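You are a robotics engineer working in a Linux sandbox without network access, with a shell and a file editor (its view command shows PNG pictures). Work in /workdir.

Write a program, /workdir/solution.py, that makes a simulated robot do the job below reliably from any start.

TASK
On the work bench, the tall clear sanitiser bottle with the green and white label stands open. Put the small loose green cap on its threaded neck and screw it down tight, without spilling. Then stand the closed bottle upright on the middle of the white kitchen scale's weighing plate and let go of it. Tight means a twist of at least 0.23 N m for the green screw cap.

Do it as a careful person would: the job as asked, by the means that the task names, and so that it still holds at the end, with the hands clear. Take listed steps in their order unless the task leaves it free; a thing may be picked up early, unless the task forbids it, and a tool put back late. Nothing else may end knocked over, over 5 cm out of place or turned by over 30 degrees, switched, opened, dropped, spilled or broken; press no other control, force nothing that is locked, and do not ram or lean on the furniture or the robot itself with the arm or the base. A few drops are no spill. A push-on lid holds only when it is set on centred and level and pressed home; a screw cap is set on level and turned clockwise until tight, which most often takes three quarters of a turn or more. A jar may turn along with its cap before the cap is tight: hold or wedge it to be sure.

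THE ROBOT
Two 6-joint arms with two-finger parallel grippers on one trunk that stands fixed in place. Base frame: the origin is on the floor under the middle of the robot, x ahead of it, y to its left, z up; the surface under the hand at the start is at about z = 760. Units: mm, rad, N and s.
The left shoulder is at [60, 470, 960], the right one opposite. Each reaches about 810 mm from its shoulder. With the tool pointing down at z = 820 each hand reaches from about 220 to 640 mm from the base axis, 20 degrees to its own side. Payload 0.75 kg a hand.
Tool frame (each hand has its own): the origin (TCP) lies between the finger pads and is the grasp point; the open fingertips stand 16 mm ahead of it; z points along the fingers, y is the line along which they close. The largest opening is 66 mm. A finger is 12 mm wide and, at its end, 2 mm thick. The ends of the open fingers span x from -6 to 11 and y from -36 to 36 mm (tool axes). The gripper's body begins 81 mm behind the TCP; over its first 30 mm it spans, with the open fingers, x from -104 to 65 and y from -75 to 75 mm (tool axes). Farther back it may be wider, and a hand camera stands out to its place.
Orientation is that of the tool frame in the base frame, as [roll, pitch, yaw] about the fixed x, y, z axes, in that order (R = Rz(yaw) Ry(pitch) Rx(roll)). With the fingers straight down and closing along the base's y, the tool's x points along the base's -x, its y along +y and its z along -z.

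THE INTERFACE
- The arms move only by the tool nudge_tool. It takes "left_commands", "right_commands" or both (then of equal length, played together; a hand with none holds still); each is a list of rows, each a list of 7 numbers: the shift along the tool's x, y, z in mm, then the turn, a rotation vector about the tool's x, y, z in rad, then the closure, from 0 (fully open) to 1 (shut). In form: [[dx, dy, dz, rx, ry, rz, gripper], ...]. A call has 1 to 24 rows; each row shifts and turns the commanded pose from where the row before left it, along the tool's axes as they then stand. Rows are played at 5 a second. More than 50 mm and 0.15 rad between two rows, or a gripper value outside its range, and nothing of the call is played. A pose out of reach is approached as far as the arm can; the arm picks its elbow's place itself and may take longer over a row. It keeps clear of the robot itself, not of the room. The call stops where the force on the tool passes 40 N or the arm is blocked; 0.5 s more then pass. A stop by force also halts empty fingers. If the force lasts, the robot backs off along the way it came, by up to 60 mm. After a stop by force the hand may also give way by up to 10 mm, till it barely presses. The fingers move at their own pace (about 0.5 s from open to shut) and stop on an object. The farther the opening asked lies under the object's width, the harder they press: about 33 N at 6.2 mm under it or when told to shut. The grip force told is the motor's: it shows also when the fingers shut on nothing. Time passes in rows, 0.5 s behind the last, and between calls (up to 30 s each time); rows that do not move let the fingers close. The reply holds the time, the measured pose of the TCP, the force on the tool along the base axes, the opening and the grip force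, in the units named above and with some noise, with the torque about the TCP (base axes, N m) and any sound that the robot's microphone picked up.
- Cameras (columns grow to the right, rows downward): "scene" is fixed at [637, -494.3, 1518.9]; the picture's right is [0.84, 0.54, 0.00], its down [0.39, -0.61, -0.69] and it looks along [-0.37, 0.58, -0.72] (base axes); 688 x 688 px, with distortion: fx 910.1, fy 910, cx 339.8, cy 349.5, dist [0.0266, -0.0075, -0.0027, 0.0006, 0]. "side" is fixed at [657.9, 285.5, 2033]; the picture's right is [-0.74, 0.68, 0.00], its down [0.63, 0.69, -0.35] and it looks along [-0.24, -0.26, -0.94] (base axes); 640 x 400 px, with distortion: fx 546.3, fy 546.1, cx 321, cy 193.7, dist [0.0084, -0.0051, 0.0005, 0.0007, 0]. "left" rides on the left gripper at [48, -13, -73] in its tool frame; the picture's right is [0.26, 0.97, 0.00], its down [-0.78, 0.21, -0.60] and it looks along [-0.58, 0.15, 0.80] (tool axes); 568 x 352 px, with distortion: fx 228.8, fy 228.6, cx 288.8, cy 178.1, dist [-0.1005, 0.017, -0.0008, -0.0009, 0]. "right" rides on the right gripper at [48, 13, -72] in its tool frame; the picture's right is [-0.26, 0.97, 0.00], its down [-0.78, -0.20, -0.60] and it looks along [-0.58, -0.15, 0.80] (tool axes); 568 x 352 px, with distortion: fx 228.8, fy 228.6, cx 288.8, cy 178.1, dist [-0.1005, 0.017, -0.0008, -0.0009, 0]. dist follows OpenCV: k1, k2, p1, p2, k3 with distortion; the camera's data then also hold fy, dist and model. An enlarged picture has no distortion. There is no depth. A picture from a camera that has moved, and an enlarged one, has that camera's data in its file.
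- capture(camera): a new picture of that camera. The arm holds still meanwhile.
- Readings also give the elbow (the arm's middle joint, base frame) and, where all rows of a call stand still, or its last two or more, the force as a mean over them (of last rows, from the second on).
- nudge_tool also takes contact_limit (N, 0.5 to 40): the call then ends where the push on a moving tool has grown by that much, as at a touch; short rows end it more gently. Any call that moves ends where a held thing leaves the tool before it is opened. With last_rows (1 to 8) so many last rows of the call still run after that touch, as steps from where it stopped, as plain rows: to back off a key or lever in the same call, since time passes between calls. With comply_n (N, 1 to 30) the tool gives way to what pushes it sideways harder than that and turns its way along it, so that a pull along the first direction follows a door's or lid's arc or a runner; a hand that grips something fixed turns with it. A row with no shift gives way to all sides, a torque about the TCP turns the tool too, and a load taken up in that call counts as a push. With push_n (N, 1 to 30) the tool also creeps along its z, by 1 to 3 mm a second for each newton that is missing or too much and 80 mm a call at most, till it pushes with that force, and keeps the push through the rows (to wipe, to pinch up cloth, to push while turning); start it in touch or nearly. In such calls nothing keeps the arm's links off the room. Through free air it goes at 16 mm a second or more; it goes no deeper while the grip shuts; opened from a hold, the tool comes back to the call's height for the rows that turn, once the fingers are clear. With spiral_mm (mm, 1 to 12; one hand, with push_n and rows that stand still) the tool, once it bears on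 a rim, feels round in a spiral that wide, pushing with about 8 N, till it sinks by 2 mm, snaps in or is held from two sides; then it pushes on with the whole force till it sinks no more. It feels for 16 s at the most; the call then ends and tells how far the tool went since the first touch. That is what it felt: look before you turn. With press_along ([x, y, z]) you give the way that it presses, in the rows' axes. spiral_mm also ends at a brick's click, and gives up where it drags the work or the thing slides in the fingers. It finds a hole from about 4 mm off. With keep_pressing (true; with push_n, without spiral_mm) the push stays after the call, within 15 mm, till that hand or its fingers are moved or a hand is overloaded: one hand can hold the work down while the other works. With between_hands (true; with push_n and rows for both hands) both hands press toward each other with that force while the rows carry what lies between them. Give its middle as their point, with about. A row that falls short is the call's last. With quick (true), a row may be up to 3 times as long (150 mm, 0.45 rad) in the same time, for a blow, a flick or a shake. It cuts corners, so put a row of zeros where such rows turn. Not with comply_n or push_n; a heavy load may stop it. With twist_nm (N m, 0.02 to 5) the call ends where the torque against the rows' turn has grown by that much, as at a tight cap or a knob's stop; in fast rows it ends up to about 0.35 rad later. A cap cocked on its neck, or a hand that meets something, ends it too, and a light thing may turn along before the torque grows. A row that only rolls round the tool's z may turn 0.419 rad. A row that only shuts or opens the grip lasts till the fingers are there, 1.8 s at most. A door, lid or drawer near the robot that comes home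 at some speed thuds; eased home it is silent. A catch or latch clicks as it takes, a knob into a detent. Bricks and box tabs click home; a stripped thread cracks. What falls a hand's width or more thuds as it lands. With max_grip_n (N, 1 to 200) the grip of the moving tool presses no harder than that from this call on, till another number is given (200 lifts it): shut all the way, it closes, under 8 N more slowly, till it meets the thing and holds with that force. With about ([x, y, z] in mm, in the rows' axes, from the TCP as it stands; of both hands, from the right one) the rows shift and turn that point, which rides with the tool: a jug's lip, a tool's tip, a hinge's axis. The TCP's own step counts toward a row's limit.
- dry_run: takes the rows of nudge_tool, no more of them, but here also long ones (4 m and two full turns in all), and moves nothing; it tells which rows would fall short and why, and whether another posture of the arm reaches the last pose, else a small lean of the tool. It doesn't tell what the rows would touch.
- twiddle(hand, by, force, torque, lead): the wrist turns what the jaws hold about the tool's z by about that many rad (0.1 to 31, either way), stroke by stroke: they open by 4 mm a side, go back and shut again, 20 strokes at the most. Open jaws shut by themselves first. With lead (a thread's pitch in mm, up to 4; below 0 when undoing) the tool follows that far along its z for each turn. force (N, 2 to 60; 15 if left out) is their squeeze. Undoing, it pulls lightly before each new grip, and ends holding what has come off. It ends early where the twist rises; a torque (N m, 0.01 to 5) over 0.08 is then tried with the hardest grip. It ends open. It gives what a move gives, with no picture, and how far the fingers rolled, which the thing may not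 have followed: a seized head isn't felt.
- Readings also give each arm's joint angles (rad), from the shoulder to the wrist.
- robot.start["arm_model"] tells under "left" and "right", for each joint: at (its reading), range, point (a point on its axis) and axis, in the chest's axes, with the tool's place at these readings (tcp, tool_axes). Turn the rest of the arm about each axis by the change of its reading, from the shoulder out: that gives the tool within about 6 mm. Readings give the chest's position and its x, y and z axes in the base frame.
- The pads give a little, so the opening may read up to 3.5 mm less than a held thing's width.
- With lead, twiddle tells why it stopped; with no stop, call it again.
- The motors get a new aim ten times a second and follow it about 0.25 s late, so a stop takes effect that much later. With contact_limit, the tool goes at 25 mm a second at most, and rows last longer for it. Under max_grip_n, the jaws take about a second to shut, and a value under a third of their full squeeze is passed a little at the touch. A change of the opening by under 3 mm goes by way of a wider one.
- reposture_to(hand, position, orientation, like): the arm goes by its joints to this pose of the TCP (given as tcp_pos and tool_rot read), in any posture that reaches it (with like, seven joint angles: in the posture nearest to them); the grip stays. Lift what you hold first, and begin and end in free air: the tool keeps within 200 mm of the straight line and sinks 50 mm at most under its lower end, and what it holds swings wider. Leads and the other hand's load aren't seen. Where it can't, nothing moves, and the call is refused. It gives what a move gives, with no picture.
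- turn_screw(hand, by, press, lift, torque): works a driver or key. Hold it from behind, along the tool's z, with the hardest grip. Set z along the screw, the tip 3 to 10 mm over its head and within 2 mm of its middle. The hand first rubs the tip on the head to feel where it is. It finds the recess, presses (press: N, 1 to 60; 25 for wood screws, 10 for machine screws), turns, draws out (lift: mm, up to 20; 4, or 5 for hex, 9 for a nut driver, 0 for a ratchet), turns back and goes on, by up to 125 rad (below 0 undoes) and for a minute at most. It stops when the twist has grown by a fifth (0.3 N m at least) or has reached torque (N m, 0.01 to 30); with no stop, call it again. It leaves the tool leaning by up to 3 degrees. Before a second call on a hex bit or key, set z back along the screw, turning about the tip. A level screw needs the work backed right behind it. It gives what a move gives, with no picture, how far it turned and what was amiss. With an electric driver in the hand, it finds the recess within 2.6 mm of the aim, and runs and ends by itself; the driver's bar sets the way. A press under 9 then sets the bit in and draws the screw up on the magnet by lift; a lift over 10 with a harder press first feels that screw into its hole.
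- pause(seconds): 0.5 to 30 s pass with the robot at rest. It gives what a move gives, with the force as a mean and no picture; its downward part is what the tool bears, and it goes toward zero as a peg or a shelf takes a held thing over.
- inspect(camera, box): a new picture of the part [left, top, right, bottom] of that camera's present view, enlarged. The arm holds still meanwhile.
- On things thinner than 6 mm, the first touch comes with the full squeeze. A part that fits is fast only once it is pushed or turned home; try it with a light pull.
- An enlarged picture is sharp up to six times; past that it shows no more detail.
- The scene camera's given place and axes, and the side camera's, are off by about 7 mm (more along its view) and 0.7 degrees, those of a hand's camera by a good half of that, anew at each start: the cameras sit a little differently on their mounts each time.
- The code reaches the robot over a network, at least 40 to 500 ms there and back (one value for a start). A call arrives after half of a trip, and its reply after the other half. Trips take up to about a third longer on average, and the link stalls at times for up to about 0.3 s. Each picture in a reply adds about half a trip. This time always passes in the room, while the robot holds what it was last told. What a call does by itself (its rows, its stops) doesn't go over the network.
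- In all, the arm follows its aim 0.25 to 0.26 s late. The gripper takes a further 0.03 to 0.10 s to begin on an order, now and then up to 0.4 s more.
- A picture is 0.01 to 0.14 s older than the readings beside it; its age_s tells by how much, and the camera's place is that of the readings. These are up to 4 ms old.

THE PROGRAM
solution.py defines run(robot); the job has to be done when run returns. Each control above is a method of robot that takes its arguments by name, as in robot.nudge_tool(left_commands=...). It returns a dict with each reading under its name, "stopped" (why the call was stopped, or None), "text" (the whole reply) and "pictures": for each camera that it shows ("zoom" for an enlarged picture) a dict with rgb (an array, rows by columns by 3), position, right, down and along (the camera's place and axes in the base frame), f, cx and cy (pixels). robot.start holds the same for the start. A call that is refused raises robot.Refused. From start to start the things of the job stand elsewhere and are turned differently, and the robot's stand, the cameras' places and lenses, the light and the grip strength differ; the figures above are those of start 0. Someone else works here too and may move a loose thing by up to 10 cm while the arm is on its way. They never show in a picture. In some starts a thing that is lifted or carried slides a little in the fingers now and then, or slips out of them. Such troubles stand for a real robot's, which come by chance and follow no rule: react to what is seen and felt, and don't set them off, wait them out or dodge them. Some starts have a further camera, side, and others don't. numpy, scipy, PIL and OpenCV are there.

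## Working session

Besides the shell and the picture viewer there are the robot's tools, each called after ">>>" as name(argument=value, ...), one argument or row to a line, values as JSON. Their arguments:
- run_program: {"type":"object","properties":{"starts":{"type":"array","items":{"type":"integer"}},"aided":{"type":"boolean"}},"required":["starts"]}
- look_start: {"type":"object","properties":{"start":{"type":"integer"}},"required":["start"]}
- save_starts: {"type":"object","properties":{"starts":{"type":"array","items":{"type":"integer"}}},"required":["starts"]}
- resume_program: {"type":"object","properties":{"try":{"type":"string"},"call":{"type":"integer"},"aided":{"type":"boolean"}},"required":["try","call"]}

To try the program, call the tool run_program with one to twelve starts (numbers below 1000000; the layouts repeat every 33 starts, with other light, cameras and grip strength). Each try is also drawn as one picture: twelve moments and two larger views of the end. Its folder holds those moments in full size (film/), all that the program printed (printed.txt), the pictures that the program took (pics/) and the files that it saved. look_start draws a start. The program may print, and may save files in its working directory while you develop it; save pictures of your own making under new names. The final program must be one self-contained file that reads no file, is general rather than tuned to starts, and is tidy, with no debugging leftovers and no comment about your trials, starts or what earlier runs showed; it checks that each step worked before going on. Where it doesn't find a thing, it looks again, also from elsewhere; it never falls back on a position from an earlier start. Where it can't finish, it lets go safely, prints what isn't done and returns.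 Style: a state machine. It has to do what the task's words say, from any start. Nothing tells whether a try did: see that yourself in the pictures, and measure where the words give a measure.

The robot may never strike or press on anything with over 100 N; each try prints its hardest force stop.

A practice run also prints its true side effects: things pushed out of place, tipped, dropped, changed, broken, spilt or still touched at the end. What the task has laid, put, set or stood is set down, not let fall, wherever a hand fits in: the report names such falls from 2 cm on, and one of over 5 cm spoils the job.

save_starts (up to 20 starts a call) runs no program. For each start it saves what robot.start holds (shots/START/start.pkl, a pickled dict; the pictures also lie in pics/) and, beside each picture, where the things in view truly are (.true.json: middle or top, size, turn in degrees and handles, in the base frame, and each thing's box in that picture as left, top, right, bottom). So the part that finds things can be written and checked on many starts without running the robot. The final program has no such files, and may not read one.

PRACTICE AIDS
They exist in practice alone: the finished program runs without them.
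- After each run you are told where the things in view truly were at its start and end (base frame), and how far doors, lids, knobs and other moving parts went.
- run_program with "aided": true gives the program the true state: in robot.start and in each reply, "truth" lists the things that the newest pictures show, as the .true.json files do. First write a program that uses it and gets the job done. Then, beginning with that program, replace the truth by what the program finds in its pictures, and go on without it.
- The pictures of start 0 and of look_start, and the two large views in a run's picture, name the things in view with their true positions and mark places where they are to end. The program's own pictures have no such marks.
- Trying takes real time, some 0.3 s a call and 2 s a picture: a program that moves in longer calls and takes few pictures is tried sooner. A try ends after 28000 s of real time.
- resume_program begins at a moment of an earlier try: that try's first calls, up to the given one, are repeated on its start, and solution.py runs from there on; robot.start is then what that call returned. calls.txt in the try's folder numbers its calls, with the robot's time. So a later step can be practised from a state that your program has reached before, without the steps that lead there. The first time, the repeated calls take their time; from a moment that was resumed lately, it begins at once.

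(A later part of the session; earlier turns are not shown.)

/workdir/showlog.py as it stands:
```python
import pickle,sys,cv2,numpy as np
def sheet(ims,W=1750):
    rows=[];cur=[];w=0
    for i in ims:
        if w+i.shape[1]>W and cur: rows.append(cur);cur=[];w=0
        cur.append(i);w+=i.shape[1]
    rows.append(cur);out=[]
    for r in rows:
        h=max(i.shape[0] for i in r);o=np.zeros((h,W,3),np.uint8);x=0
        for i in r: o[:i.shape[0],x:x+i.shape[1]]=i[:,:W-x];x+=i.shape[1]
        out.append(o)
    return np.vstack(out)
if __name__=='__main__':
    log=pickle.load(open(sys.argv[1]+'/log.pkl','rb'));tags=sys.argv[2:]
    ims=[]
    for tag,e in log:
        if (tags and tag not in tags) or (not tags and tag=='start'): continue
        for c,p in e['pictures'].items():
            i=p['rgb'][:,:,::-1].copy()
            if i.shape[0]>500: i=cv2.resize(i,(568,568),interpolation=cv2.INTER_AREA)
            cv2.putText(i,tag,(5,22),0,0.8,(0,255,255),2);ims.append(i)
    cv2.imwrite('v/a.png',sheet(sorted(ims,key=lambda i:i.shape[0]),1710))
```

```bash
cd /workdir; cat src/c_things.py
```

```text
# ---------------------------------------------------------------- finding things by their outlines

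BOTTLE_PROFILE = [(32.0, 0.0), (33.6, 4.0), (34.3, 60.0), (34.2, 112.0), (33.8, 126.0), (32.1, 138.0),
                  (28.4, 144.0), (23.5, 150.0), (19.7, 155.0), (12.5, 160.0)]
BOTTLE_RADIUS = 34.3
NECK_RADIUS, NECK_FOOT, NECK_TOP = 12.8, 167.0, 176.3
LABEL_BANDS = [(40.2, 46.2), (101.9, 109.5)]
CAP_RADIUS, CAP_HEIGHT, CAP_SEAT = 15.0, 16.0, 162.2
SCALE_HALF, SCALE_CORNER, SCALE_HEIGHT = np.array([85.0, 110.0]), 20.0, 18.0
SCALE_BUTTON = np.array([-55.0, 86.0, SCALE_HEIGHT + 2])
SCALE_PLATE = np.array([0.0, -18.0, SCALE_HEIGHT])
FINGER_OUTLINE = [((13.8, 37.4, -4.0), (8.1, 34.5, 16.0), 14), ((8.1, 33.0, 16.0), (-1.85, 33.0, 16.0), 7),
                  ((-1.85, 33.0, 16.0), (-8.6, 33.0, -24.0), 18)]

LESS_WARM = np.array([0.0, -1 / 0.12, 0.0])
GREENER = np.array([0.0, 0.0, 1 / 0.2])
CAP_GREEN = np.array([0.0, -1 / 1.2, 1 / 0.45])
DARKER = np.array([-1 / 0.6, 0.0, 0.0])
WHITER = np.array([1 / 1.5, -1 / 0.6, 0.0])


def ring(radius, z, count=72):
    angles = np.linspace(0, 2 * np.pi, count, endpoint=False)
    return np.c_[radius * np.cos(angles), radius * np.sin(angles), np.full(count, z)]


def placed(points, pose):
    return points @ pose[0].T + pose[1]


def compose(outer, inner):
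    return outer[0] @ inner[0], placed(inner[1], outer)


def inverse(pose):
    return pose[0].T, -pose[1] @ pose[0]


def standing(place, yaw=0.0):
    return rotation(yaw * UP), np.array(place, float)


def curve_normals(view, points, ahead):
    """Image normals of a curve, on the right of its run from points to ahead."""
    run = view.project(ahead) - view.project(points)
    return unit(np.c_[run[:, 1], -run[:, 0]] + 1e-9)


def silhouette(view, solid, pose, spacing):
    """Points on the outline of a convex solid, in its own frame, and their outward image normals."""
    local = (placed(solid, pose) - view.pose[1]) @ view.pose[0]
    if local[:, 2].min() < 8:
        return np.zeros((0, 3)), np.zeros((0, 2))
    hull = cv2.convexHull((1000 * local[:, :2] / local[:, 2:]).astype(np.float32), returnPoints=False)[:, 0]
    hull = np.r_[hull, hull[0]]
    flat = local[hull, :2] / local[hull, 2:] * local[:, 2].mean()
    length = np.r_[0, np.cumsum(np.linalg.norm(np.diff(flat, axis=0), axis=1))]
    at = np.arange(0.3, length[-1] - 0.3, spacing)
    points, behind, ahead = (np.column_stack([np.interp(at + d, length, c) for c in solid[hull].T])
                             for d in (0, -0.3, 0.3))
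    return points, curve_normals(view, placed(behind, pose), placed(ahead, pose))


BODY_SOLID = np.vstack([ring(r, z) for r, z in BOTTLE_PROFILE])
NECK_SOLID = np.vstack([ring(NECK_RADIUS, NECK_FOOT), ring(NECK_RADIUS, NECK_TOP)])
CAP_SOLID = np.vstack([ring(CAP_RADIUS, 0.0), ring(CAP_RADIUS, CAP_HEIGHT - 1), ring(CAP_RADIUS - 1, CAP_HEIGHT)])
SCALE_SOLID = np.vstack([corner + np.c_[np.sign(corner[:, :2] + 1e-6) * (SCALE_HALF - SCALE_CORNER), np.zeros(72)]
                         for corner in (ring(SCALE_CORNER, 6.0), ring(SCALE_CORNER, SCALE_HEIGHT - 1.5))])


def body_edges(view, pose):
    """Edges to expect: points in the thing's frame, image normals, and the colour step inward across them."""
    edges = [(*silhouette(view, BODY_SOLID, pose, 4.0), LESS_WARM)]
    eye = (view.pose[1] - pose[1]) @ pose[0]
    for number, band in enumerate(LABEL_BANDS):
        for z, outward in zip(band, (-1, 1)):
            points = ring(BOTTLE_RADIUS, z, 48)
            facing = np.sum(unit(points * [1, 1, 0]) * unit(eye - points), 1)
            points = points[(facing > 0.12) | ((facing < -0.15) & (number == 1))]
            here = placed(points, pose)
            normals = curve_normals(view, here, placed(points @ rotation(0.01 * UP).T, pose))
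            away = view.project(here + outward * pose[0][:, 2]) - view.project(here)
            edges.append((points, normals * np.sign(np.sum(normals * away, 1))[:, None], GREENER))
    return edges


def open_bottle_edges(view, pose):
    return [*body_edges(view, pose), (*silhouette(view, NECK_SOLID, pose, 3.0), LESS_WARM)]


def closed_bottle_edges(view, pose):
    return [*body_edges(view, pose), (*silhouette(view, CAP_SOLID + CAP_SEAT * UP, pose, 2.0), CAP_GREEN)]


def cap_edges(view, pose):
    return [(*silhouette(view, CAP_SOLID, pose, 1.5), CAP_GREEN)]


def scale_edges(view, pose):
    return [(*silhouette(view, SCALE_SOLID, pose, 6.0), WHITER)]


def finger_edges(view, pose):
    """The outline of the open fingers' ends, in the tool's frame."""
    edges = []
    for side in (-1, 1):
        for start, end, count in FINGER_OUTLINE:
            start, end = np.array([start, end]) * [1, side, 1]
            points = np.linspace(start, end, count + 2)[1:-1]
            normals = curve_normals(view, placed(points, pose), placed(points - 0.01 * side * (end - start), pose))
            edges.append((points, normals, DARKER))
    return edges


def pixels_per_mm(view, point):
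    return view.focal[0] / max((point - view.pose[1]) @ view.pose[0][:, 2], 30.0)


def edge_image(view, colour, sigma):
    sigma = 2 ** (round(2 * np.log2(max(sigma, 0.7))) / 2)
    key = (tuple(colour), sigma)
    if key not in view.cache:
        view.cache[key] = blur(view.logs() @ colour.astype(np.float32), sigma)
    return view.cache[key]


def edge_scores(views, model, pose, shifts, width):
    """For each shift of the thing, the share of its expected edges that the views show."""
    total, count = np.zeros(len(shifts)), np.zeros(len(shifts))
    for view in views:
        step = max(1.0, width * pixels_per_mm(view, pose[1] + 60 * UP))
        for points, normals, colour in model(view, pose):
            if len(points):
                image = edge_image(view, colour, 0.6 * step)
                pixels = view.project(placed(points, pose) + shifts[:, None])
                jump = sample(image, pixels - step * normals) - sample(image, pixels + step * normals)
                seen = view.inside(pixels, step + 1)
                total += np.sum(np.clip(jump, -0.5, 1.0) * seen, 1)
                count += np.sum(0.3 + 0.7 * seen, 1)
    return total / (count + 1e-6)


def square(half, step):
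    line = np.arange(-half, half + 1e-6, step)
    return np.array([(x, y, 0.0) for x in line for y in line])


def fit_edges(views, model, pose, spread, reaches=(4.0, 2.0, 1.2)):
    """Fit the thing's pose to the nearest edges; returns it with the share of edges that were found."""
    start, change, share = pose, np.zeros(6), 0.0
    for reach in reaches:
        marks = []
        for view in views:
            for points, normals, colour in model(view, pose):
                if not len(points):
                    continue
                density = pixels_per_mm(view, placed(points, pose).mean(0))
                step = max(1.0, 0.35 * density)
                span = max(reach * density, 1.5)
                offsets = np.linspace(-span, span, 33)
                pixels = view.project(placed(points, pose))
                line = pixels[:, None] + offsets[:, None] * normals[:, None]
                image = edge_image(view, colour, 0.7 * step)
                jump = sample(image, line - step * normals[:, None]) - sample(image, line + step * normals[:, None])
                best = np.argmax(jump * (1 - 0.25 * (offsets / span) ** 2), 1)
                strength = jump[np.arange(len(best)), best]
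                seen = view.inside(pixels, span + step + 1)
                found = seen & (best > 0) & (best < len(offsets) - 1) & (strength > 0.35)
                aims = pixels + offsets[best, None] * normals
                weights = np.minimum(strength, 1.5) / np.hypot(0.5, 0.3 * density)
                marks.append((view, points[found], normals[found], aims[found], weights[found], seen.sum()))
        if sum(len(mark[1]) for mark in marks) < 8:
            return pose, 0.0

        def misfit(trial):
            trial_pose = moved(start, trial * spread, start[1])
            gaps = [weights * np.sum((view.project(placed(points, trial_pose)) - aims) * normals, 1)
                    for view, points, normals, aims, weights, _ in marks]
            return np.nan_to_num(np.concatenate([*gaps, trial]), nan=9.0)

        fit = least_squares(misfit, change, loss="cauchy", f_scale=max(1.0, 0.7 * reach), max_nfev=20)
        change = fit.x
        pose = moved(start, change * spread, start[1])
        share = np.sum(np.abs(fit.fun[:-6]) < 2.0) / max(sum(mark[5] for mark in marks), 40)
    return pose, share


UPRIGHT = np.r_[0.0, 0.0, 0.0, 10.0, 10.0, 0.0]
LEANING = np.r_[0.03, 0.03, 0.0, 5.0, 5.0, 0.0]
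FREE = np.r_[0.08, 0.08, 0.0, 4.0, 4.0, 4.0]


def clarities(views, model, pose, width=1.2):
    return np.array([edge_scores([view], model, pose, np.zeros((1, 3)), width)[0] for view in views])


def measure(views, model, pose, spread):
    """Fit a thing's pose to the views that show it; returns the pose and how clearly it shows at best."""
    fitted, _ = fit_edges(views, model, pose, spread)
    scores = clarities(views, model, fitted)
    showing = [view for view, score in zip(views, scores) if score > 0.45 * scores.max()]
    if 0 < len(showing) < len(views):
        fitted, _ = fit_edges(showing, model, pose, spread)
        scores = clarities(showing, model, fitted)
    return fitted, scores.max()


def find_near(views, model, place, half):
    """Where an upright round thing stands within half a square's side of a place, and how clearly it shows."""
    tiles = square(60.0 * np.ceil(max(half - 30, 0) / 60), 60.0)
    shifts = square(min(half, 30.0), 3.0)
    scores = np.array([[edge_scores([view], model, standing(place + tile), shifts, 2.5) for view in views]
                       for tile in tiles])
    support = np.sum(scores.clip(0) ** 3, 1)
    tile, shift = np.unravel_index(support.argmax(), support.shape)
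    pose, clarity = measure(views, model, standing(place + tiles[tile] + shifts[shift]), UPRIGHT)
    return pose[1], clarity


def find_scale(views):
    """Pose of the scale, with its display end toward its own +y, and how well its outline shows."""
    cells = GRID[::4, ::4] + SCALE_HEIGHT * UP
    evidence = np.zeros(cells.shape[:2], np.float32)
    for view in views:
        light, warmth, green = np.moveaxis(blur(view.logs(), 1.0) - wood_colour(view), -1, 0)
        white = (warmth < -0.55) & (light > -0.1) & (np.abs(green - 0.27) < 0.15)
        evidence += sample(white.astype(np.float32) - wood_mask(view), view.project(cells))
    around = square(160.0, 4 * CELL)[:, :2]
    best = (-np.inf,)
    for yaw in np.radians(np.arange(-90, 90, 4)):
        beyond = np.max(np.abs(around @ rotation(yaw * UP)[:2, :2]) - SCALE_HALF, 1)
        kernel = np.select([beyond < 0, beyond < 15], [1.0, -1.0]).astype(np.float32)
        scores = cv2.filter2D(evidence, -1, kernel.reshape(65, 65), borderType=cv2.BORDER_CONSTANT)
        best = max(best, (scores.max(), yaw, scores.argmax()))
    pose = standing(cells.reshape(-1, 3)[best[2]] - SCALE_HEIGHT * UP, best[1])
    pose, share = fit_edges(views, scale_edges, pose, np.r_[0, 0, 0.1, 10, 10, 0], (10.0, 5.0, 2.5))
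    darkness = []
    for side in (1, -1):
        spot = placed(SCALE_BUTTON * [side, side, 1], pose)
        contrast = 0.0
        for view in views:
            inner, outer = (view.project(spot + ring(radius, 0.0, 16)) for radius in (6.5, 16.0))
            if view.inside(outer).all():
                light = view.logs()[..., 0]
                contrast += max(np.percentile(sample(light, outer), 30) - np.median(sample(light, inner)), 0.0)
        darkness.append(contrast)
    if darkness[1] > darkness[0]:
        pose = (pose[0] @ rotation(np.pi * UP), pose[1])
    return pose, share, abs(darkness[0] - darkness[1])
```

```bash
cd /workdir; cat src/d_hands.py src/dev.py
```

```text
# ---------------------------------------------------------------- the hands

MOUNT_ERROR = np.r_[np.radians([0.5] * 3), [3.5] * 3]
JOINTS = [0, 1, 3, 4, 5, 6]
JOINT_PLAY = np.array([0.002, 0.015, 0.007, 0.003, 0.004, 0.002])
FULL_OPENING = 66.0
FINGER_MIDDLE, FINGER_TIP = 3.0, 16.0


def from_above(yaw):
    """Tool axes with the fingers straight down; at yaw 0 the camera is on the robot's side."""
    return rotation(yaw * UP) @ np.diag([-1.0, 1.0, -1.0])


def from_the_left(pitch):
    """Tool axes with the fingers toward the robot's right, dipped by pitch, and the camera on top."""
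    return rotation(np.radians(-85) * UP) @ rotation([0, pitch, 0]) @ np.array([[0.0, 0, 1], [0, -1, 0], [1, 0, 0]])


class Hand:
    """One arm. Its readings are off, so it keeps track of their error with its camera and the bench map."""

    def __init__(self, rig, side):
        self.rig, self.side = rig, side
        self.model = rig.reading["arm_model"][side]
        self.closure = 0.0
        self.slack = np.zeros(6)
        self.error = (np.eye(3), np.zeros(3))
        self.told_mount = compose(inverse(self.read_pose()), View(rig.reading["pictures"][side], side).told)
        self.mount = self.told_mount

    def read(self, name):
        return self.rig.reading[f"{self.side}_{name}"]

    def read_pose(self):
        return Rotation.from_euler("xyz", self.read("tool_rot")).as_matrix(), np.array(self.read("tcp_pos"))

    def corrected(self, pose):
        return self.error[0] @ pose[0], pose[1] + self.error[1]

    @property
    def pose(self):
        return self.corrected(self.read_pose())

    @property
    def opening(self):
        return self.read("gripper_width")

    @property
    def angles(self):
        return np.array(self.read("joint angles"))[JOINTS]

    def jacobian(self, angles):
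        """Shift and turn of the tool, in base axes, for a small turn of each joint."""
        chain, axes, points = standing(np.zeros(3)), [], []
        for joint, angle in zip(JOINTS, angles):
            axis, point = unit(np.array(self.model["axis"][joint])), np.array(self.model["point"][joint])
            axes.append(chain[0] @ axis)
            points.append(placed(point, chain))
            turn = rotation(axis * (angle - self.model["at"][joint]))
            chain = compose(chain, (turn, point - turn @ point))
        return np.c_[np.cross(axes, placed(np.array(self.model["tcp"]), chain) - points), axes].T

    def play(self, rows, **options):
        """Play rows of shift and turn; returns why they were stopped, if they were."""
        rows = [[*map(float, row), self.closure] for row in rows]
        for first in range(0, len(rows), 24):
            self.rig.reading = self.rig.robot.nudge_tool(**{f"{self.side}_commands": rows[first:first + 24]}, **options)
            if self.rig.reading["stopped"]:
                return self.rig.reading["stopped"]
        return None

    def shift(self, way, turn=np.zeros(3), step=25.0, **options):
        """Shift the hand along a line and turn it (base axes), taking up the play of each joint that reverses."""
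        count = int(max(1, np.ceil(np.linalg.norm(way) / step), np.ceil(np.linalg.norm(turn) / 0.1)))
        stride = np.r_[way, turn @ self.error[0]] / count
        angles, slack, rows = self.angles, self.slack, []
        axes = rotation(self.jacobian(angles)[3:] @ slack) @ self.read_pose()[0]
        for _ in range(count):
            jacobian = self.jacobian(angles)
            change = np.linalg.lstsq(jacobian, stride, rcond=None)[0].clip(-0.4, 0.4)
            taken_up = np.where(np.abs(change) * count > 0.0015, np.sign(change) * JOINT_PLAY, slack)
            twist = stride + jacobian @ (taken_up - slack)
            parts = int(max(np.linalg.norm(twist[:3]) / 48, np.linalg.norm(twist[3:]) / 0.145)) + 1
            for _ in range(parts):
                rows.append(np.r_[twist[:3] @ axes, twist[3:] @ axes] / parts)
                axes = rotation(twist[3:] / parts) @ axes
            angles, slack = angles + change, taken_up
        stop = self.play(rows, **options)
        behind = (angles - self.angles).clip(-0.01, 0.01) if count <= 3 else 0.0
        self.slack = np.zeros(6) if stop else np.clip(slack + behind, -JOINT_PLAY, JOINT_PLAY)
        return stop

    def move(self, place, axes=None, **options):
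        here = self.pose
        turn = np.zeros(3) if axes is None else rotation_vector(axes @ here[0].T)
        return self.shift(place - here[1], turn, **options)

    def miss(self, place, axes):
        """How far the hand is from a pose; a degree counts as much as 1.5 mm."""
        here = self.pose
        return max(np.linalg.norm(place - here[1]), 86 * np.linalg.norm(rotation_vector(axes @ here[0].T)))

    def settle(self, place, axes, tolerance=1.0, tries=4, **options):
        """Move until the readings show the pose; returns whether they do."""
        for _ in range(tries):
            if self.miss(place, axes) < tolerance or self.move(place, axes, **options):
                break
        return self.miss(place, axes) < tolerance

    def grip(self, opening, **options):
        self.closure = float(np.clip(1 - opening / FULL_OPENING, 0, 1))
        return self.play([np.zeros(6)], **options)

    def expect(self, view):
        """Give a picture of this hand's camera the pose that the known errors imply."""
        view.tool = compose(view.told, inverse(self.told_mount))
        view.pose = compose(self.corrected(view.tool), self.mount)
        view.pivot, view.spread = view.tool[1], HAND_ERROR
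        return view

    def learn(self, view):
        """Take the readings' error from a picture whose true pose is known."""
        true = compose(view.pose, inverse(self.mount))
        self.error = (true[0] @ view.tool[0].T, true[1] - view.tool[1])

    def snap(self):
        return self.expect(View(self.rig.robot.capture(camera=self.side)["pictures"][self.side], self.side))

    def look(self):
        """A new picture, located on the bench map if it can be."""
        view = self.snap()
        view.located = self.rig.bench.locate(view, view.pivot, view.spread)
        if view.located:
            self.learn(view)
        return view

    def calibrate(self, views):
        """Find where the camera sits on the hand, from the open fingertips in its pictures."""
        copies = [copy.copy(view) for view in views]
        for view in copies:
            view.pose = self.told_mount
        line = np.arange(-12.5, 12.6, 1.25)
        shifts = np.array([(x, y, z) for x in line for y in line for z in line[::2]])
        scores = edge_scores(copies, finger_edges, standing(np.zeros(3)), shifts, 1.0)
        start = standing(shifts[np.argmax(scores - 2e-4 * np.sum(shifts ** 2, 1))])
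        tool, share = fit_edges(copies, finger_edges, start, MOUNT_ERROR, (2.0, 1.2, 0.8))
        if share > 0.5:
            self.mount = compose(inverse(tool), self.told_mount)
        return share > 0.5


class Rig:
    """The robot with its two hands, its cameras and the bench map that ties them together."""

    def __init__(self, robot):
        self.robot, self.reading = robot, robot.start
        self.left, self.right = Hand(self, "left"), Hand(self, "right")
        self.fixed = {}
        for camera in ("scene", "side"):
            if camera in robot.start["pictures"]:
                view = self.fixed[camera] = View(robot.start["pictures"][camera], camera)
                view.pivot, view.spread = view.told[1], FIXED_CAMERA_ERROR
        self.bench = Bench(self.fixed["scene"])

    def watch(self, camera="scene"):
        """A new picture of a fixed camera."""
        view = View(self.robot.capture(camera=camera)["pictures"][camera], camera)
        view.pose = self.fixed[camera].pose
        return view

    def enlarge(self, view, point, radius):
        """An enlarged picture round a point, from a camera that has not moved since it took the view."""
        size = np.array([view.width, view.height])
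        half = max(radius * pixels_per_mm(view, point) / size.min(), 1 / 12) * size
        middle = view.project(point)
        if not view.inside(middle) or half[0] > 0.4 * size[0]:
            return view
        middle = np.clip(middle, half, size - half)
        box = [int(side) for side in np.r_[middle - half, middle + half]]
        zoom = View(self.robot.inspect(camera=view.camera, box=box)["pictures"]["zoom"], view.camera)
        zoom.pose = compose(compose(view.pose, inverse(view.told)), zoom.told)
        return zoom


# ---- DEV
import pickle, os, time, traceback
np.set_printoptions(precision=1, suppress=True, linewidth=220)
class Recorder:
    def __init__(s, robot, replay=None, upto=0):
        s._robot = robot; s.calls = []; s.Refused = robot.Refused; s.start = robot.start; s.old = []
        if replay:
            d = pickle.load(open(replay, 'rb')); s.start = d['start']; s.old = d['calls'][:upto]
        s.t0 = time.process_time(); s.t = 0
    def __getattr__(s, name):
        def call(**kw):
            k = len(s.calls)
            if k < len(s.old):
                assert s.old[k][0] == name, (k, name, s.old[k][0])
                s.calls.append(s.old[k]); r = s.old[k][2]
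            else:
                try: r = getattr(s._robot, name)(**kw)
                except s.Refused as e: r = str(e)
                s.calls.append((name, kw, r))
            if isinstance(r, str): raise s.Refused(r)
            s.t = r.get('t', s.t)
            if r.get('stopped'): note('   STOP', name, r['stopped'])
            return r
        return call
    def dump(s): pickle.dump({'start': s.start, 'calls': s.calls}, open('rec.pkl', 'wb'))
REC = None; NOTES = []
def note(*a):
    a = [round(float(x), 2) if isinstance(x, (float, np.floating)) else x for x in a]
    NOTES.append(f'[{len(REC.calls)} {REC.t:.0f}s] ' + ' '.join(map(str, a)))
def deg(R): return np.degrees(rotation_vector(R))
def true_thing(name):
    for _, _, r in REC.calls[::-1] + [(0, 0, REC.start)]:
        for t in (r.get('truth') or []) if isinstance(r, dict) else []:
            if t['name'] == name: return {k: t[k] for k in t if k in ('centre', 'yaw', 'tilt', 'foot_top_z', 'now')}
def dev_run(robot, body, replay=None, upto=0):
    global REC
    REC = Recorder(robot, replay, upto); NOTES.clear()
    try: body(REC)
    except Exception: NOTES.append(traceback.format_exc()); print(NOTES[-1][-600:])
    finally:
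        REC.dump(); open('notes.txt', 'w').write('\n'.join(NOTES) + '\n')
```

```bash
cd /workdir; cat src/e6.py; echo ------; cat nt.sh; cat showrec.py; cat tools_truth.py
```

```text
def state(h,tag): note(tag,h.side,'true',h.pose[1],'read',h.read_pose()[1],'w',h.opening,h.read('gripper_force'),'F',h.read('wrist_force'),h.read('wrist_torque'))
def tb(): return true_thing('sanitiser refill bottle')
def tc(): return true_thing('green screw cap')
TILT=np.r_[0.05,0.05,0,10,10,10]
def survey(rig):
    L,R=rig.left,rig.right
    vs=[]
    for h in (R,L):
        v=h.expect(View(rig.reading['pictures'][h.side],h.side));note('cal',h.calibrate([v]),h.mount[1]-h.told_mount[1],deg(h.mount[0]@h.told_mount[0].T))
        if rig.bench.locate(h.expect(v),v.pivot,v.spread): vs.append(v)
    rig.bench.adjust(vs)
    for v in vs: getattr(rig,v.camera).learn(v)
    sc=rig.fixed['scene']
    B,s=find_near([sc],bottle_edges,np.array([420,-40,760.]),200);C,s2=find_near([sc,vs[0]],cap_edges,np.array([420,-140,760.]),200)
    S,sh,dk=find_scale([sc]+vs)
    note('found',B,s,C,s2,placed(SCALE_PLATE,S),sh,dk,tb(),tc())
    R.move(np.array([330,-290,1060.]),from_above(0));v1=R.look()
    L.move(np.array([400,150,1050.]),from_the_left(np.pi/2));L.move(np.array([380,120,1030.]),from_the_left(0.6));v2=L.look()
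    rig.bench.adjust([v for v in(v1,v2) if v.located]);R.learn(v1);L.learn(v2)
    note('adj',v1.located,v2.located,deg(R.error[0]),R.error[1],deg(L.error[0]),L.error[1])
    return B,C,S

def settle(h,p,A,tol,n,**kw):
    e=[]
    for k in range(n):
        if h.miss(p,A)<tol: break
        h.move(p,A,**kw);e.append(np.r_[h.pose[1]-p,np.linalg.norm(deg(h.pose[0]@A.T))])
    note('   settle',h.side,*e)
def neck_pick(rig,B,zg=170.):
    L=rig.left;A=from_the_left(np.radians(10))
    def tcp(B,back): return B+zg*UP-A@[FINGER_MIDDLE,0,4+back]
    settle(L,tcp(B,130),A,5,2);v=L.look();z=rig.enlarge(v,B+95*UP,110)
    B,s=find_near([v,z],bottle_edges,B,20);note('B130',B,s,v.located,v.support,deg(L.error[0]),L.error[1])
    settle(L,tcp(B,40),A,3,2);v=L.look();B,s=find_near([v],bottle_edges,B,6);note('B40',B,s,v.located,v.support,deg(L.error[0]),L.error[1])
    settle(L,tcp(B,0),A,1.5,4,step=15);v=L.look();note('at neck',L.pose[1]-tcp(B,0),deg(L.pose[0]@A.T),v.located,v.support,deg(L.error[0]),L.error[1])
    L.grip(0);state(L,'gripped')
    return A,B
def carry(rig,A,B,W,lift):
    L=rig.left;off=L.pose[1]-B;inhand=compose(inverse(L.pose),standing(B))
    def see(tag):
        v=L.look();P=compose(L.pose,inhand);z=rig.enlarge(rig.fixed['scene'],P[1]+90*UP,110)
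        Q,sh=fit_edges([v,z],bottle_edges,P,TILT);note(tag,'pred',P[1],deg(P[0]),'fit',Q[1],deg(Q[0]),sh,v.located,tb());state(L,'  ');return Q
    settle(L,B+off+lift*UP,A,2.5,4,step=8);see('lift')
    settle(L,W+off+lift*UP,A,3,3,step=15);see('over')
    for k in range(5):
        L.move(W+off-3*UP,A,step=5);note('down',L.pose[1]-W-off,deg(L.pose[0]@A.T),L.read('wrist_force'))
    Q=see('stands')
    L.grip(66);state(L,'open');v=L.look();z=rig.enlarge(rig.fixed['scene'],W+90*UP,110);B,s=find_near([v,z],bottle_edges,W,6);note('B',B,s,tb())
    return B
def body(robot):
    rig=Rig(robot);L,R=rig.left,rig.right
    B,C,S=survey(rig)
    A,B=neck_pick(rig,B)
    B=carry(rig,A,B,np.array([C[0]-125,-55,760.]),12.)
    A=from_the_left(np.radians(5))
    p=B+142*UP-A@[FINGER_MIDDLE,0,4]
    settle(L,p+15*UP,A,2,3,step=8);L.look();settle(L,p,A,2,3,step=6);L.grip(0);state(L,'hold')
    vl=L.look();zs=rig.enlarge(rig.fixed['scene'],B+90*UP,110);P,sh=fit_edges([vl,zs],bottle_edges,standing(B),np.r_[.03,.03,0,5,5,0]);note('held',P[1],deg(P[0]),sh,tb())
    D=from_above(0)
    def tcp(C,up): return C+(18+up)*UP-D@[FINGER_MIDDLE,0,0]
    settle(R,tcp(C,200),D,10,1);settle(R,tcp(C,90),D,4,2);v=R.look();z=rig.enlarge(v,C+8*UP,35);C,s=find_near([z],cap_edges,C,15);note('C90',C,s,v.located,v.support,deg(R.error[0]),R.error[1],tc())
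    settle(R,tcp(C,22),D,2,3);v=R.look();C2,s=find_near([v],cap_edges,C,6,np.r_[0,0,0,5,5,5]);note('C22',C2,s,v.located,v.support,deg(R.error[0]),R.error[1])
    settle(R,tcp(C,0),D,1.5,4,step=8);v=R.look();C2,s=find_near([v],cap_edges,C,6,np.r_[0,0,0,5,5,5]);note('C0',C2,s,v.located,v.support,deg(R.error[0]),R.error[1],R.pose[1]-tcp(C,0))
    R.grip(0);state(R,'cap gripped');inh=compose(inverse(R.pose),standing(C));inh[1][1]=0
    R.shift(60*UP,step=15);v=R.look();z=rig.enlarge(v,placed(np.array([3,0,10.]),R.pose),28)
    Q,sh=fit_edges([z],cap_edges,compose(R.pose,inh),np.r_[.03,.03,0,3,3,3]);inh2=compose(inverse(R.pose),Q);note('inhand',inh[1],inh2[1],deg(Q[0]),sh,Q[1],tc());inh=inh2
    N=placed(NECK_TOP*UP,P)
    def over(up): return N+up*UP-D@inh[1]
    R.move(np.r_[R.pose[1][:2],1010],D);settle(R,over(50),D,4,2);v=R.look();z=rig.enlarge(v,N-30*UP,60)
    P2,sh=fit_edges([v,z],bottle_edges,P,np.r_[.03,.03,0,5,5,0]);note('from top',placed(NECK_TOP*UP,P2),N,sh,v.located,v.support,deg(R.error[0]),R.error[1])
    settle(R,over(8),D,1.5,4,step=12);v=R.look();settle(R,over(8),D,1.5,3,step=12);vl=L.look();zs=rig.enlarge(rig.fixed['scene'],N,50);v=R.look();note('hover',R.pose[1]-over(8),N,tc(),tb())
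    state(R,'before');R.play([np.zeros(6)]*10,push_n=8,spiral_mm=4);state(R,'pushed');note([l for l in rig.reading['text'].split('\n') if ':' not in l[:22]])
    v=R.look();vl=L.look();note('on',R.pose[1]-over(0),deg(R.pose[0]@D.T),tc(),tb())
    ecc=inh[1]*[1,1,0];pivot=lambda: placed(ecc,R.pose)-N
    def tz(): return R.read('wrist_torque')[2]
    def roll(a,n,**kw): return R.play([[0,0,0,0,0,a/n]]*n,about=[float(ecc[0]),0,0],**kw)
    for k in range(3):
        for n in range(3):
            roll(0.56,2);note('turn',pivot(),deg(R.pose[0]@D.T),tz(),R.read('wrist_force'))
        L.snap();note(tc(),tb())
        R.grip(44);note('opened',pivot())
        roll(-1.68,5);note('back',pivot());R.grip(0);state(R,'regrip')
    for n in range(45):
        roll(0.035,1);t=tz()
        if n%2 or t>0.2: L.snap()
        note('fine',pivot(),deg(R.pose[0]@D.T)[2],t,tc()['yaw'],tb()['yaw'],tc()['foot_top_z'],[l for l in rig.reading['text'].split('\n') if 'sound' in l or 'heard' in l])
        if t>0.9: break
    R.grip(44);R.shift(80*UP);L.look();rig.enlarge(rig.fixed['scene'],N,50);note(tc(),tb())
def run(robot): dev_run(robot,body,'/workdir/runs/008_start0/rec.pkl',69)
------
#!/bin/bash
sed "s/'foot_top_z'/z/g; s/'centre': //g; s/\.0\b//g; s/  */ /g; s/'//g; s/stopped in row//; s/the commanded pose is now the measured one//" $1/notes.txt | cut -c1-${2:-220}
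import pickle,sys,cv2,numpy as np
from showlog import sheet
d=pickle.load(open(sys.argv[1]+'/rec.pkl','rb'));want=[int(a) for a in sys.argv[2:]]
if not want:
    print([(k+1,n[:3],kw.get('camera')) for k,(n,kw,r) in enumerate(d['calls']) if n in('capture','inspect')]);sys.exit()
ims=[]
for k in want:
    ps=d['start']['pictures'] if k==0 else d['calls'][k-1][2]['pictures']
    for c,p in ps.items():
        i=p['rgb'][:,:,::-1].copy()
        if i.shape[0]>500: i=cv2.resize(i,(568,568),interpolation=cv2.INTER_AREA)
        cv2.putText(i,f'{k} {c}',(5,22),0,0.7,(0,255,255),2);ims.append(i)
cv2.imwrite('v/a.png',sheet(sorted(ims,key=lambda i:i.shape[0]),1710))
import pickle,json,glob,numpy as np
def load(s): return pickle.load(open(f'shots/{s}/start.pkl','rb'))
def truth(s):
    d={}
    for f in glob.glob(f'shots/{s}/pics/*.true.json'):
        cam=f.split('000_')[1].split('.')[0]
        for t in json.load(open(f))['things']:
            e=d.setdefault(t['name'],dict(t)); e.setdefault('cams',{})[cam]=t.get('box')
    return d
```

```bash
cd /workdir; ./nt.sh runs/008_start0 260 | head -90; echo; ./nt.sh runs/009_start0 200 | tail -60
```

```text
[0 0s] cal True [-4.6 -5.9 0.5] [-1.1 -0.6 -0.4]
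[0 0s] cal True [-4.9 3.9 1.7] [ 1.2 -0.4 0.2]
[0 0s] found [385. -58.1 760. ] 0.69 [ 430.8 -189.6 760. ] 0.94 [470.8 117.4 778. ] 0.69 1.68 {[385, -59, 848], yaw: -43, tilt: 0, z: [760, 936]} {[430, -190, 768], yaw: 180, tilt: 0, z: [760, 776]}
[5 11s] adj True True [ 1.3 -0.8 -0.6] [-1.4 4.6 3.9] [ 2.5 -0.3 -2.2] [-4.7 -0.5 -5. ]
[6 14s] settle left [ 4. -1.3 2. 0.4]
[8 14s] B130 [386.6 -58.4 760. ] 0.61 True 281 [ 2.2 0.1 -4.6] [-14.8 -5.5 -6. ]
[9 17s] settle left [-2.5 -0.4 1.3 0.2]
[10 17s] B40 [386.7 -58.6 760. ] 0.42 True 228 [ 2. -0.3 -4.4] [-15.1 -6.6 -5.6]
[11 19s] settle left [ 1. 0.4 -0.7 0.3]
[12 19s] at neck [ 1.1 -0. -0.8] [-0.1 -0.2 0.4] True 209 [ 2. -0.5 -4.2] [-15. -7. -5.7]
[13 21s] gripped left true [388.5 -56.5 928.9] read [403.5 -49.5 934.6] w 22.4 33.5 F [-7, 7.8, 4.7] [-0.25, 0.21, -0.05]
[16 24s] settle left [ -1.1 -0.5 -11.7 1.3] [-0.5 0.7 -7.7 0.9] [1. 0.7 0.8 0.5]
[18 24s] lift pred [390.1 -55.8 772.7] [ 0.7 -0.9 -0. ] fit [391.9 -61.9 773.5] [-1.5 -1.3 -0. ] 0.45 True {[388, -60, 861], yaw: -44, tilt: 2, z: [772, 950]}
[18 24s] left true [389.1 -55.8 941.7] read [404.5 -48.8 947.4] w 22.2 32.5 F [4, -4.9, -11.7] [0.18, -0.05, 0.04]
[19 27s] settle left [ 0.7 -0.1 2.2 0.4]
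[21 27s] over pred [306.7 -53.9 775.2] [-0.1 -0.7 -1.1] fit [308.5 -59.8 775.8] [-2.2 -1.1 -1.1] 0.51 True {[305, -57, 863], yaw: -45, tilt: 2, z: [774, 953]}
[21 27s] left true [306.5 -51.5 944.2] read [323.7 -45.9 948.8] w 22.2 32.8 F [10.4, -14.3, -11.9] [0.45, 0.04, 0.11]
[22 29s] down [-0.1 -0.2 6.3] [-0.7 -0.2 -0.2] [-6.2, 11, 3]
[23 30s] down [-0.8 -1.9 0.5] [-0.6 -0.2 0.2] [-6.9, 10.7, 6]
[24 31s] down [-1. -2.1 0.5] [-0.6 -0.2 0.1] [-1.3, -0.3, 5.3]
[25 32s] down [-0.2 -0.9 0.7] [-0.6 0.1 -0.2] [-1.4, -3.5, 6.8]
[26 33s] down [ 0.3 -0.6 0.7] [-0.6 0.2 -0.2] [3.3, -6.1, 6.3]
[28 33s] stands pred [306.1 -56.3 760.9] [-0.1 -0.1 -0.9] fit [308. -61. 761.4] [-1.9 -0.5 -0.9] 0.49 True {[306, -59, 849], yaw: -45, tilt: 2, z: [759, 938]}
[28 33s] left true [307.7 -53.8 929.8] read [325.1 -47.9 934.3] w 22.2 32.9 F [3.3, -6.1, 6.3] [-0.42, -0.01, -0.27]
[29 36s] open left true [306.9 -50.9 920.6] read [324.3 -45. 925.1] w 65.8 0 F [-2, 0.3, 5.4] [-0.42, -0.02, -0.07]
[31 36s] B [307.3 -60.5 760. ] 0.52 {[306, -62, 848], yaw: -45, tilt: 0, z: [760, 936]}
[33 38s] settle left [1.1 0.5 1.6 0.1] [ 1. -0.3 1.2 0.1]
[37 42s] settle left [ 1.3 -3.4 1.5 0.8] [ 1.2 -1. -1.8 0.2] [ 0.7 0.1 -2.5 0.3]
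[38 44s] hold left true [306.5 -56.1 897.1] read [324.9 -50. 901.5] w 64 32.9 F [8.2, -10.2, -6.1] [-0.4, -0.1, -0.06]
[40 44s] held [307.3 -60.3 760. ] [-0.5 -1.2 0. ] 0.5 {[304, -61, 848], yaw: -44, tilt: 1, z: [760, 937]}
[41 47s] settle right [ 4.3 -1.5 1.4 0.6]
[43 50s] settle right [ 2.5 3.1 -2.5 0.2] [-2.4 0.8 -4.3 0.4]
[45 50s] C90 [ 432.6 -190.1 760. ] 0.97 True 171 [ 1.2 -0.8 -1.2] [0.1 4.1 2.1] {[430, -190, 768], yaw: 180, tilt: 0, z: [760, 776]}
[47 53s] settle right [ 1.4 -0.6 3.8 0.5] [ 0.5 -1.3 -0.4 0.1]
[48 53s] C22 [ 431.9 -190.2 761.5] 1 True 104 [ 1.1 -0.8 -1.4] [0.3 3.5 1.6]
[49 54s] settle right [ 1.1 -0.8 0.1 0.2]
[50 54s] C0 [ 432. -190.4 760.9] 0.99 True 75 [ 1.1 -0.9 -1.4] [0.3 3.3 1.3] [ 1.2 -0.9 -0.2]
[51 57s] cap gripped right true [ 437.5 -193.9 777.3] read [ 437.2 -197.2 776. ] w 29 32.9 F [-7.4, -8.9, 7] [0.22, -0.28, -0.06]
[54 58s] inhand [ 4.9 0. 17.2] [ 5.1 -0.1 16.1] [-0.4 0.7 0.1] 0.9 [ 431.4 -191.5 814.3] {[429, -191, 822], yaw: -180, tilt: 1, z: [813, 830]}
[57 64s] settle right [ 0.3 -1.7 4.3 1. ] [-0.1 1.1 1. 0.1]
[59 64s] from top [302.9 -58.3 936.2] [303.8 -58.9 936.3] 0.26 True 292 [ 1.5 0.3 -0.6] [-3.7 7.7 3.3]
[62 69s] settle right [2.3 2.9 0.1 0.3] [ 2.7 0.7 -4.1 0.4] [-0.8 -0.3 -0.5 0.1]
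[63 69s] settle right
[66 69s] hover [-0.6 -0.2 -0.8] [303.8 -58.9 936.3] {[301, -61, 949], yaw: 180, tilt: 1, z: [941, 957]} {[303, -60, 849], yaw: -44, tilt: 1, z: [760, 938]}
[66 69s] before right true [308.3 -59. 959.5] read [311.7 -66.7 956.6] w 29 32.9 F [12.8, 19.5, 0.4] [0.2, -0.21, -0.02]
[67 78s] STOP nudge_tool  10 (right hand): it sank and bears again, or is held from two sides; 
[67 78s] pushed right true [308.3 -57.9 944.7] read [311.7 -65.6 941.8] w 29.1 33.3 F [-2.5, -5.2, -2.1] [0.27, -0.14, -0.02]
[67 78s] ["right joints allow a turn about the tools z of: [1.92, -4.014]", the right tool went since the first touch: [1.1, 1.3, -10.1],  10 (right hand): it sank and bears again, or is held from two sides; ]
[69 78s] on [-0.7 0.6 -7.7] [ 1.5 -0.1 -0.1] {[302, -60, 934], yaw: -180, tilt: 1, z: [926, 942]} {[301, -59, 848], yaw: -43, tilt: 1, z: [760, 937]}
[70 80s] turn [ 0.2 -0.5 -8.1] [ 1.6 -0.1 -16.8] 0.06 [7.7, 9.8, 13.8] None
[71 81s] turn [ 0.6 -1.4 -8.2] [ 1.5 0.1 -33.6] 0.14 [0.2, -1.6, 6.3] None
[72 82s] turn [ 0.3 -1.8 -8.5] [ 1.4 0.4 -51. ] 0.13 [0.1, -0.9, 10.9] None
[73 83s] turn [-0.3 -1.6 -8.6] [ 1.7 0.7 -68.2] 0.12 [-3.1, -5.4, 8] None
[74 84s] turn [-0.1 -0.9 -9. ] [ 2. 1.1 -85.6] 0.04 [2.2, 2.1, 17.3] None
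[75 85s] turn [-0.3 -0.1 -9.1] [ 2. 1.5 -102.4] 0.07 [-4.3, -9.6, 3.8] None
[76 85s] {[309, -55, 933], yaw: 76, tilt: 3, z: [924, 942]} {[306, -57, 849], yaw: -40, tilt: 3, z: [759, 939]}
[79 91s] regrip right true [307.4 -56.6 941.2] read [310.9 -64. 938.4] w 28.5 32.9 F [0.1, -0.4, 4.1] [0.13, 0.04, -0.01]
[80 92s] turn [ -0.4 1.9 -11.3] [ 2.3 -0.4 -16.4] 0.04 [4.3, 8.1, 18.2] None
[81 93s] turn [ -0.4 1.1 -11.7] [ 2.4 -0.2 -33.7] 0.08 [1, 0, 7.6] None
[82 94s] turn [ -0.5 0.8 -11.9] [ 2.3 0.2 -50.9] 0.12 [1.3, 2.4, 13.9] None
[83 95s] turn [ -0.6 0.7 -12. ] [ 2.4 0.6 -68.2] 0.13 [-1.3, -4.1, 7.9] None
[84 96s] turn [ -0.7 0.9 -12.3] [ 2.2 1. -85.2] 0.11 [2.2, 3.4, 14.8] None
[85 97s] turn [ -1.1 1.2 -12.4] [ 2.2 1.5 -102.5] 0.05 [-2.8, -2.1, 8.2] None
[86 97s] {[308, -56, 932], yaw: -28, tilt: 2, z: [923, 941]} {[305, -56, 849], yaw: -40, tilt: 2, z: [759, 938]}
[89 103s] regrip right true [307.9 -56.6 937.6] read [311.4 -64. 934.8] w 29.1 33.1 F [-2.8, -3.8, 3.6] [0.08, -0.01, -0.02]
[90 104s] turn [ -0.2 1.7 -14.9] [ 2.3 -0.6 -15.4] 0.28 [4.6, 7.2, 18.3] None
[91 105s] turn [ 1.2 0.1 -15.4] [ 2.1 -0.4 -33.4] 0.14 [3.8, 4, 11.6] None
[92 106s] turn [ 0.8 -1.1 -15.5] [ 1.9 -0. -49.9] 0.32 [-3.2, -8.9, 8.2] None
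[93 108s] turn [ 1. -3.3 -15. ] [ 1.7 0.2 -68.1] 0.18 [0.5, -4.8, 13.6] None
[94 109s] turn [ -0.3 -3.3 -15. ] [ 1.6 0.6 -85. ] 0.22 [-6.9, -13.2, 8.2] None
[95 110s] turn [ -0.9 -1.7 -14.9] [ 1.7 1.4 -102.5] 0.09 [-1.6, -5.1, 17.7] None
[96 110s] {[310, -51, 931], yaw: -147, tilt: 2, z: [922, 939]} {[307, -53, 849], yaw: -44, tilt: 2, z: [759, 939]}
[99 116s] regrip right true [308.3 -55.2 934.2] read [311.8 -62.6 931.4] w 32.2 32.5 F [1, 5.1, 9.1] [-0.15, -0.1, -0.03]
[100 117s] STOP nudge_tool  2 (right hand): the torque grew by the amount asked; 
[100 117s] turn [ 1.6 1.6 -17.1] [ 2.6 -0.9 -13.2] -0.58 [-3.3, -5.1, 1.4]  2 (right hand): the torque grew by the amount asked; 
[101 117s] {[302, -56, 930], yaw: -167, tilt: 1, z: [922, 938]} {[302, -55, 848], yaw: -45, tilt: 0, z: [760, 936]}
[105 120s] {[302, -56, 930], yaw: -167, tilt: 0, z: [922, 938]} {[302, -55, 848], yaw: -45, tilt: 0, z: [760, 936]}

[77 98s] turn [-0.8 2.1 11.9] [ 2. 0.1 -31.2] 0.08 [7.5, 12.4, 10.1]
[78 99s] turn [-0.3 2.4 11.4] [ 2. 0.9 -63.4] 0.05 [9, 14.2, 9.9]
[79 100s] turn [ 0.9 2.7 10.8] [ 1.9 1.3 -95.6] 0.05 [3.9, 8.8, 3.5]
[80 100s] {[304, -59, 932], yaw: -16, tilt: 1, z: [923, 940]} {[303, -58, 848], yaw: -43, tilt: 1, z: [760, 937]}
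[81 102s] opened [ 0.6 2.5 10.9]
[82 104s] back [-1.5 0.4 11.9]
[83 105s] regrip right true [307.2 -58.2 948.4] read [310.7 -65.6 945.6] w 28.5 33 F [-2.9, -2.1, 3.5] [-0.39, 0.06, 0.01]
[84 107s] turn [-0.4 1.4 11.4] [ 1.9 -0.1 -31.3] 0.05 [8.8, 15.1, 9.7]
[85 108s] turn [-0.2 2. 11.1] [ 1.9 0.7 -63.5] 0.04 [9.4, 15.7, 10.5]
[86 109s] turn [ 0.9 2.3 10.9] [ 1.9 1.2 -95.4] 0.04 [7.8, 13.7, 8.8]
[87 109s] {[304, -59, 931], yaw: -112, tilt: 1, z: [922, 939]} {[303, -58, 848], yaw: -43, tilt: 1, z: [760, 937]}
[88 111s] opened [ 0.3 2.3 11. ]
[89 112s] back [-1.6 0.3 11.8]
[90 114s] regrip right true [307.1 -58. 948.2] read [310.6 -65.4 945.4] w 29 32.6 F [-9.7, -15.1, 0.4] [0.24, -0.37, 0.07]
[91 114s] fine [-1.7 0.8 11.9] -1.76 0.09 -114 -43 [922, 939] []
[93 115s] fine [-1.6 0.9 11.8] -3.37 0.04 -116 -43 [922, 939] []
[94 116s] fine [-1.5 1. 11.8] -5.55 0.05 -118 -43 [922, 939] []
[96 117s] fine [-1.3 1.1 11.8] -7.55 0.09 -121 -43 [922, 939] []
[97 119s] fine [-1.2 1.1 11.7] -9.27 0.07 -123 -43 [922, 939] []
[99 120s] fine [-1.1 1.2 11.7] -11.56 0.03 -126 -43 [922, 939] []
[100 121s] fine [-1.1 1.2 11.7] -13.74 0.06 -128 -43 [922, 939] []
[102 122s] fine [-1. 1.2 11.7] -15.57 0.04 -131 -43 [922, 939] []
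[103 123s] fine [-1.2 1. 11.7] -17.58 0.04 -133 -43 [922, 939] []
[105 124s] fine [-1.1 1. 11.6] -19.47 0.06 -135 -43 [922, 939] []
[106 125s] fine [-1.1 1. 11.6] -21.65 0.09 -138 -43 [922, 939] []
[108 126s] fine [-1. 1. 11.6] -23.59 0.07 -140 -43 [922, 939] []
[109 127s] fine [-0.8 1.3 11.4] -25.66 0.05 -143 -43 [922, 939] []
[111 128s] fine [-0.7 1.2 11.4] -27.78 0.05 -146 -43 [922, 939] []
[112 129s] fine [-0.7 1.2 11.3] -29.49 0.13 -148 -43 [922, 939] []
[114 130s] fine [-0.7 1.3 11.2] -31.67 0.05 -150 -43 [922, 939] []
[115 131s] fine [-0.6 1.1 11.2] -33.56 0.07 -152 -43 [922, 939] []
[117 132s] fine [-0.6 1.1 11.2] -35.68 0.14 -154 -43 [922, 939] []
[118 133s] fine [-0.5 1.2 11.2] -37.8 0.13 -156 -43 [922, 939] []
[120 134s] fine [-0.5 1.3 11.1] -39.58 0.18 -158 -43 [922, 938] []
[122 135s] fine [-0.4 1.3 11.1] -41.07 0.23 -160 -43 [922, 938] []
[124 136s] fine [-0.4 1.4 11. ] -42.96 0.26 -162 -43 [922, 938] []
[126 138s] fine [-0.4 1.5 10.9] -44.96 0.32 -164 -43 [922, 938] []
[128 139s] fine [-0.4 1.6 10.9] -46.85 0.31 -165 -43 [922, 938] []
[130 140s] fine [-0.3 1.8 11.2] -48.97 0.36 -167 -43 [922, 938] []
[132 141s] fine [-0.4 1.8 11.1] -50.75 0.39 -168 -43 [922, 938] []
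[134 142s] fine [-0.4 1.9 11.1] -52.7 0.44 -170 -43 [922, 938] []
[136 144s] fine [-0.4 1.9 11.2] -54.36 0.39 -171 -43 [922, 938] []
[138 145s] fine [-0.4 1.9 11. ] -56.36 0.43 -173 -43 [922, 938] []
[140 146s] fine [-0.5 1.9 10.9] -58.25 0.47 -174 -43 [922, 938] []
[142 147s] fine [-0.6 1.9 10.7] -60.55 0.4 -174 -44 [922, 938] []
[144 149s] fine [-0.8 1.9 10.4] -62.78 0.38 -174 -44 [922, 938] []
[146 150s] fine [-0.8 1.9 10.3] -64.79 0.39 -174 -44 [922, 938] []
[148 151s] fine [-0.7 1.8 10.3] -66.56 0.42 -174 -44 [922, 938] []
[150 152s] fine [-0.8 1.7 10.3] -68.57 0.48 -175 -44 [922, 938] []
[152 153s] fine [-0.8 1.7 10.5] -70.46 0.45 -176 -44 [922, 938] []
[154 154s] fine [-0.8 1.6 10.5] -72.18 0.48 -177 -45 [922, 938] []
[156 156s] fine [-0.8 1.7 10.5] -74.47 0.42 -179 -45 [922, 938] []
[158 157s] fine [-0.7 1.7 10.4] -76.07 0.5 180 -45 [922, 938] []
[160 158s] fine [-0.6 1.8 10.3] -78.25 0.46 178 -45 [922, 938] []
[162 159s] fine [-0.9 2.1 10.2] -80.14 0.63 177 -45 [922, 938] []
[164 160s] fine [-1.9 2.7 10.3] -82.15 0.56 175 -47 [922, 938] []
[166 162s] fine [-2. 2.7 10.3] -83.58 0.63 175 -48 [922, 938] []
[168 163s] fine [-2. 2.5 10.2] -85.13 0.79 174 -48 [922, 938] []
[170 164s] fine [-1.6 2.2 10.2] -87.59 0.72 174 -48 [922, 938] []
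[174 167s] {[301, -56, 930], yaw: 175, tilt: 1, z: [922, 938]} {[302, -57, 848], yaw: -48, tilt: 1, z: [760, 937]}
```

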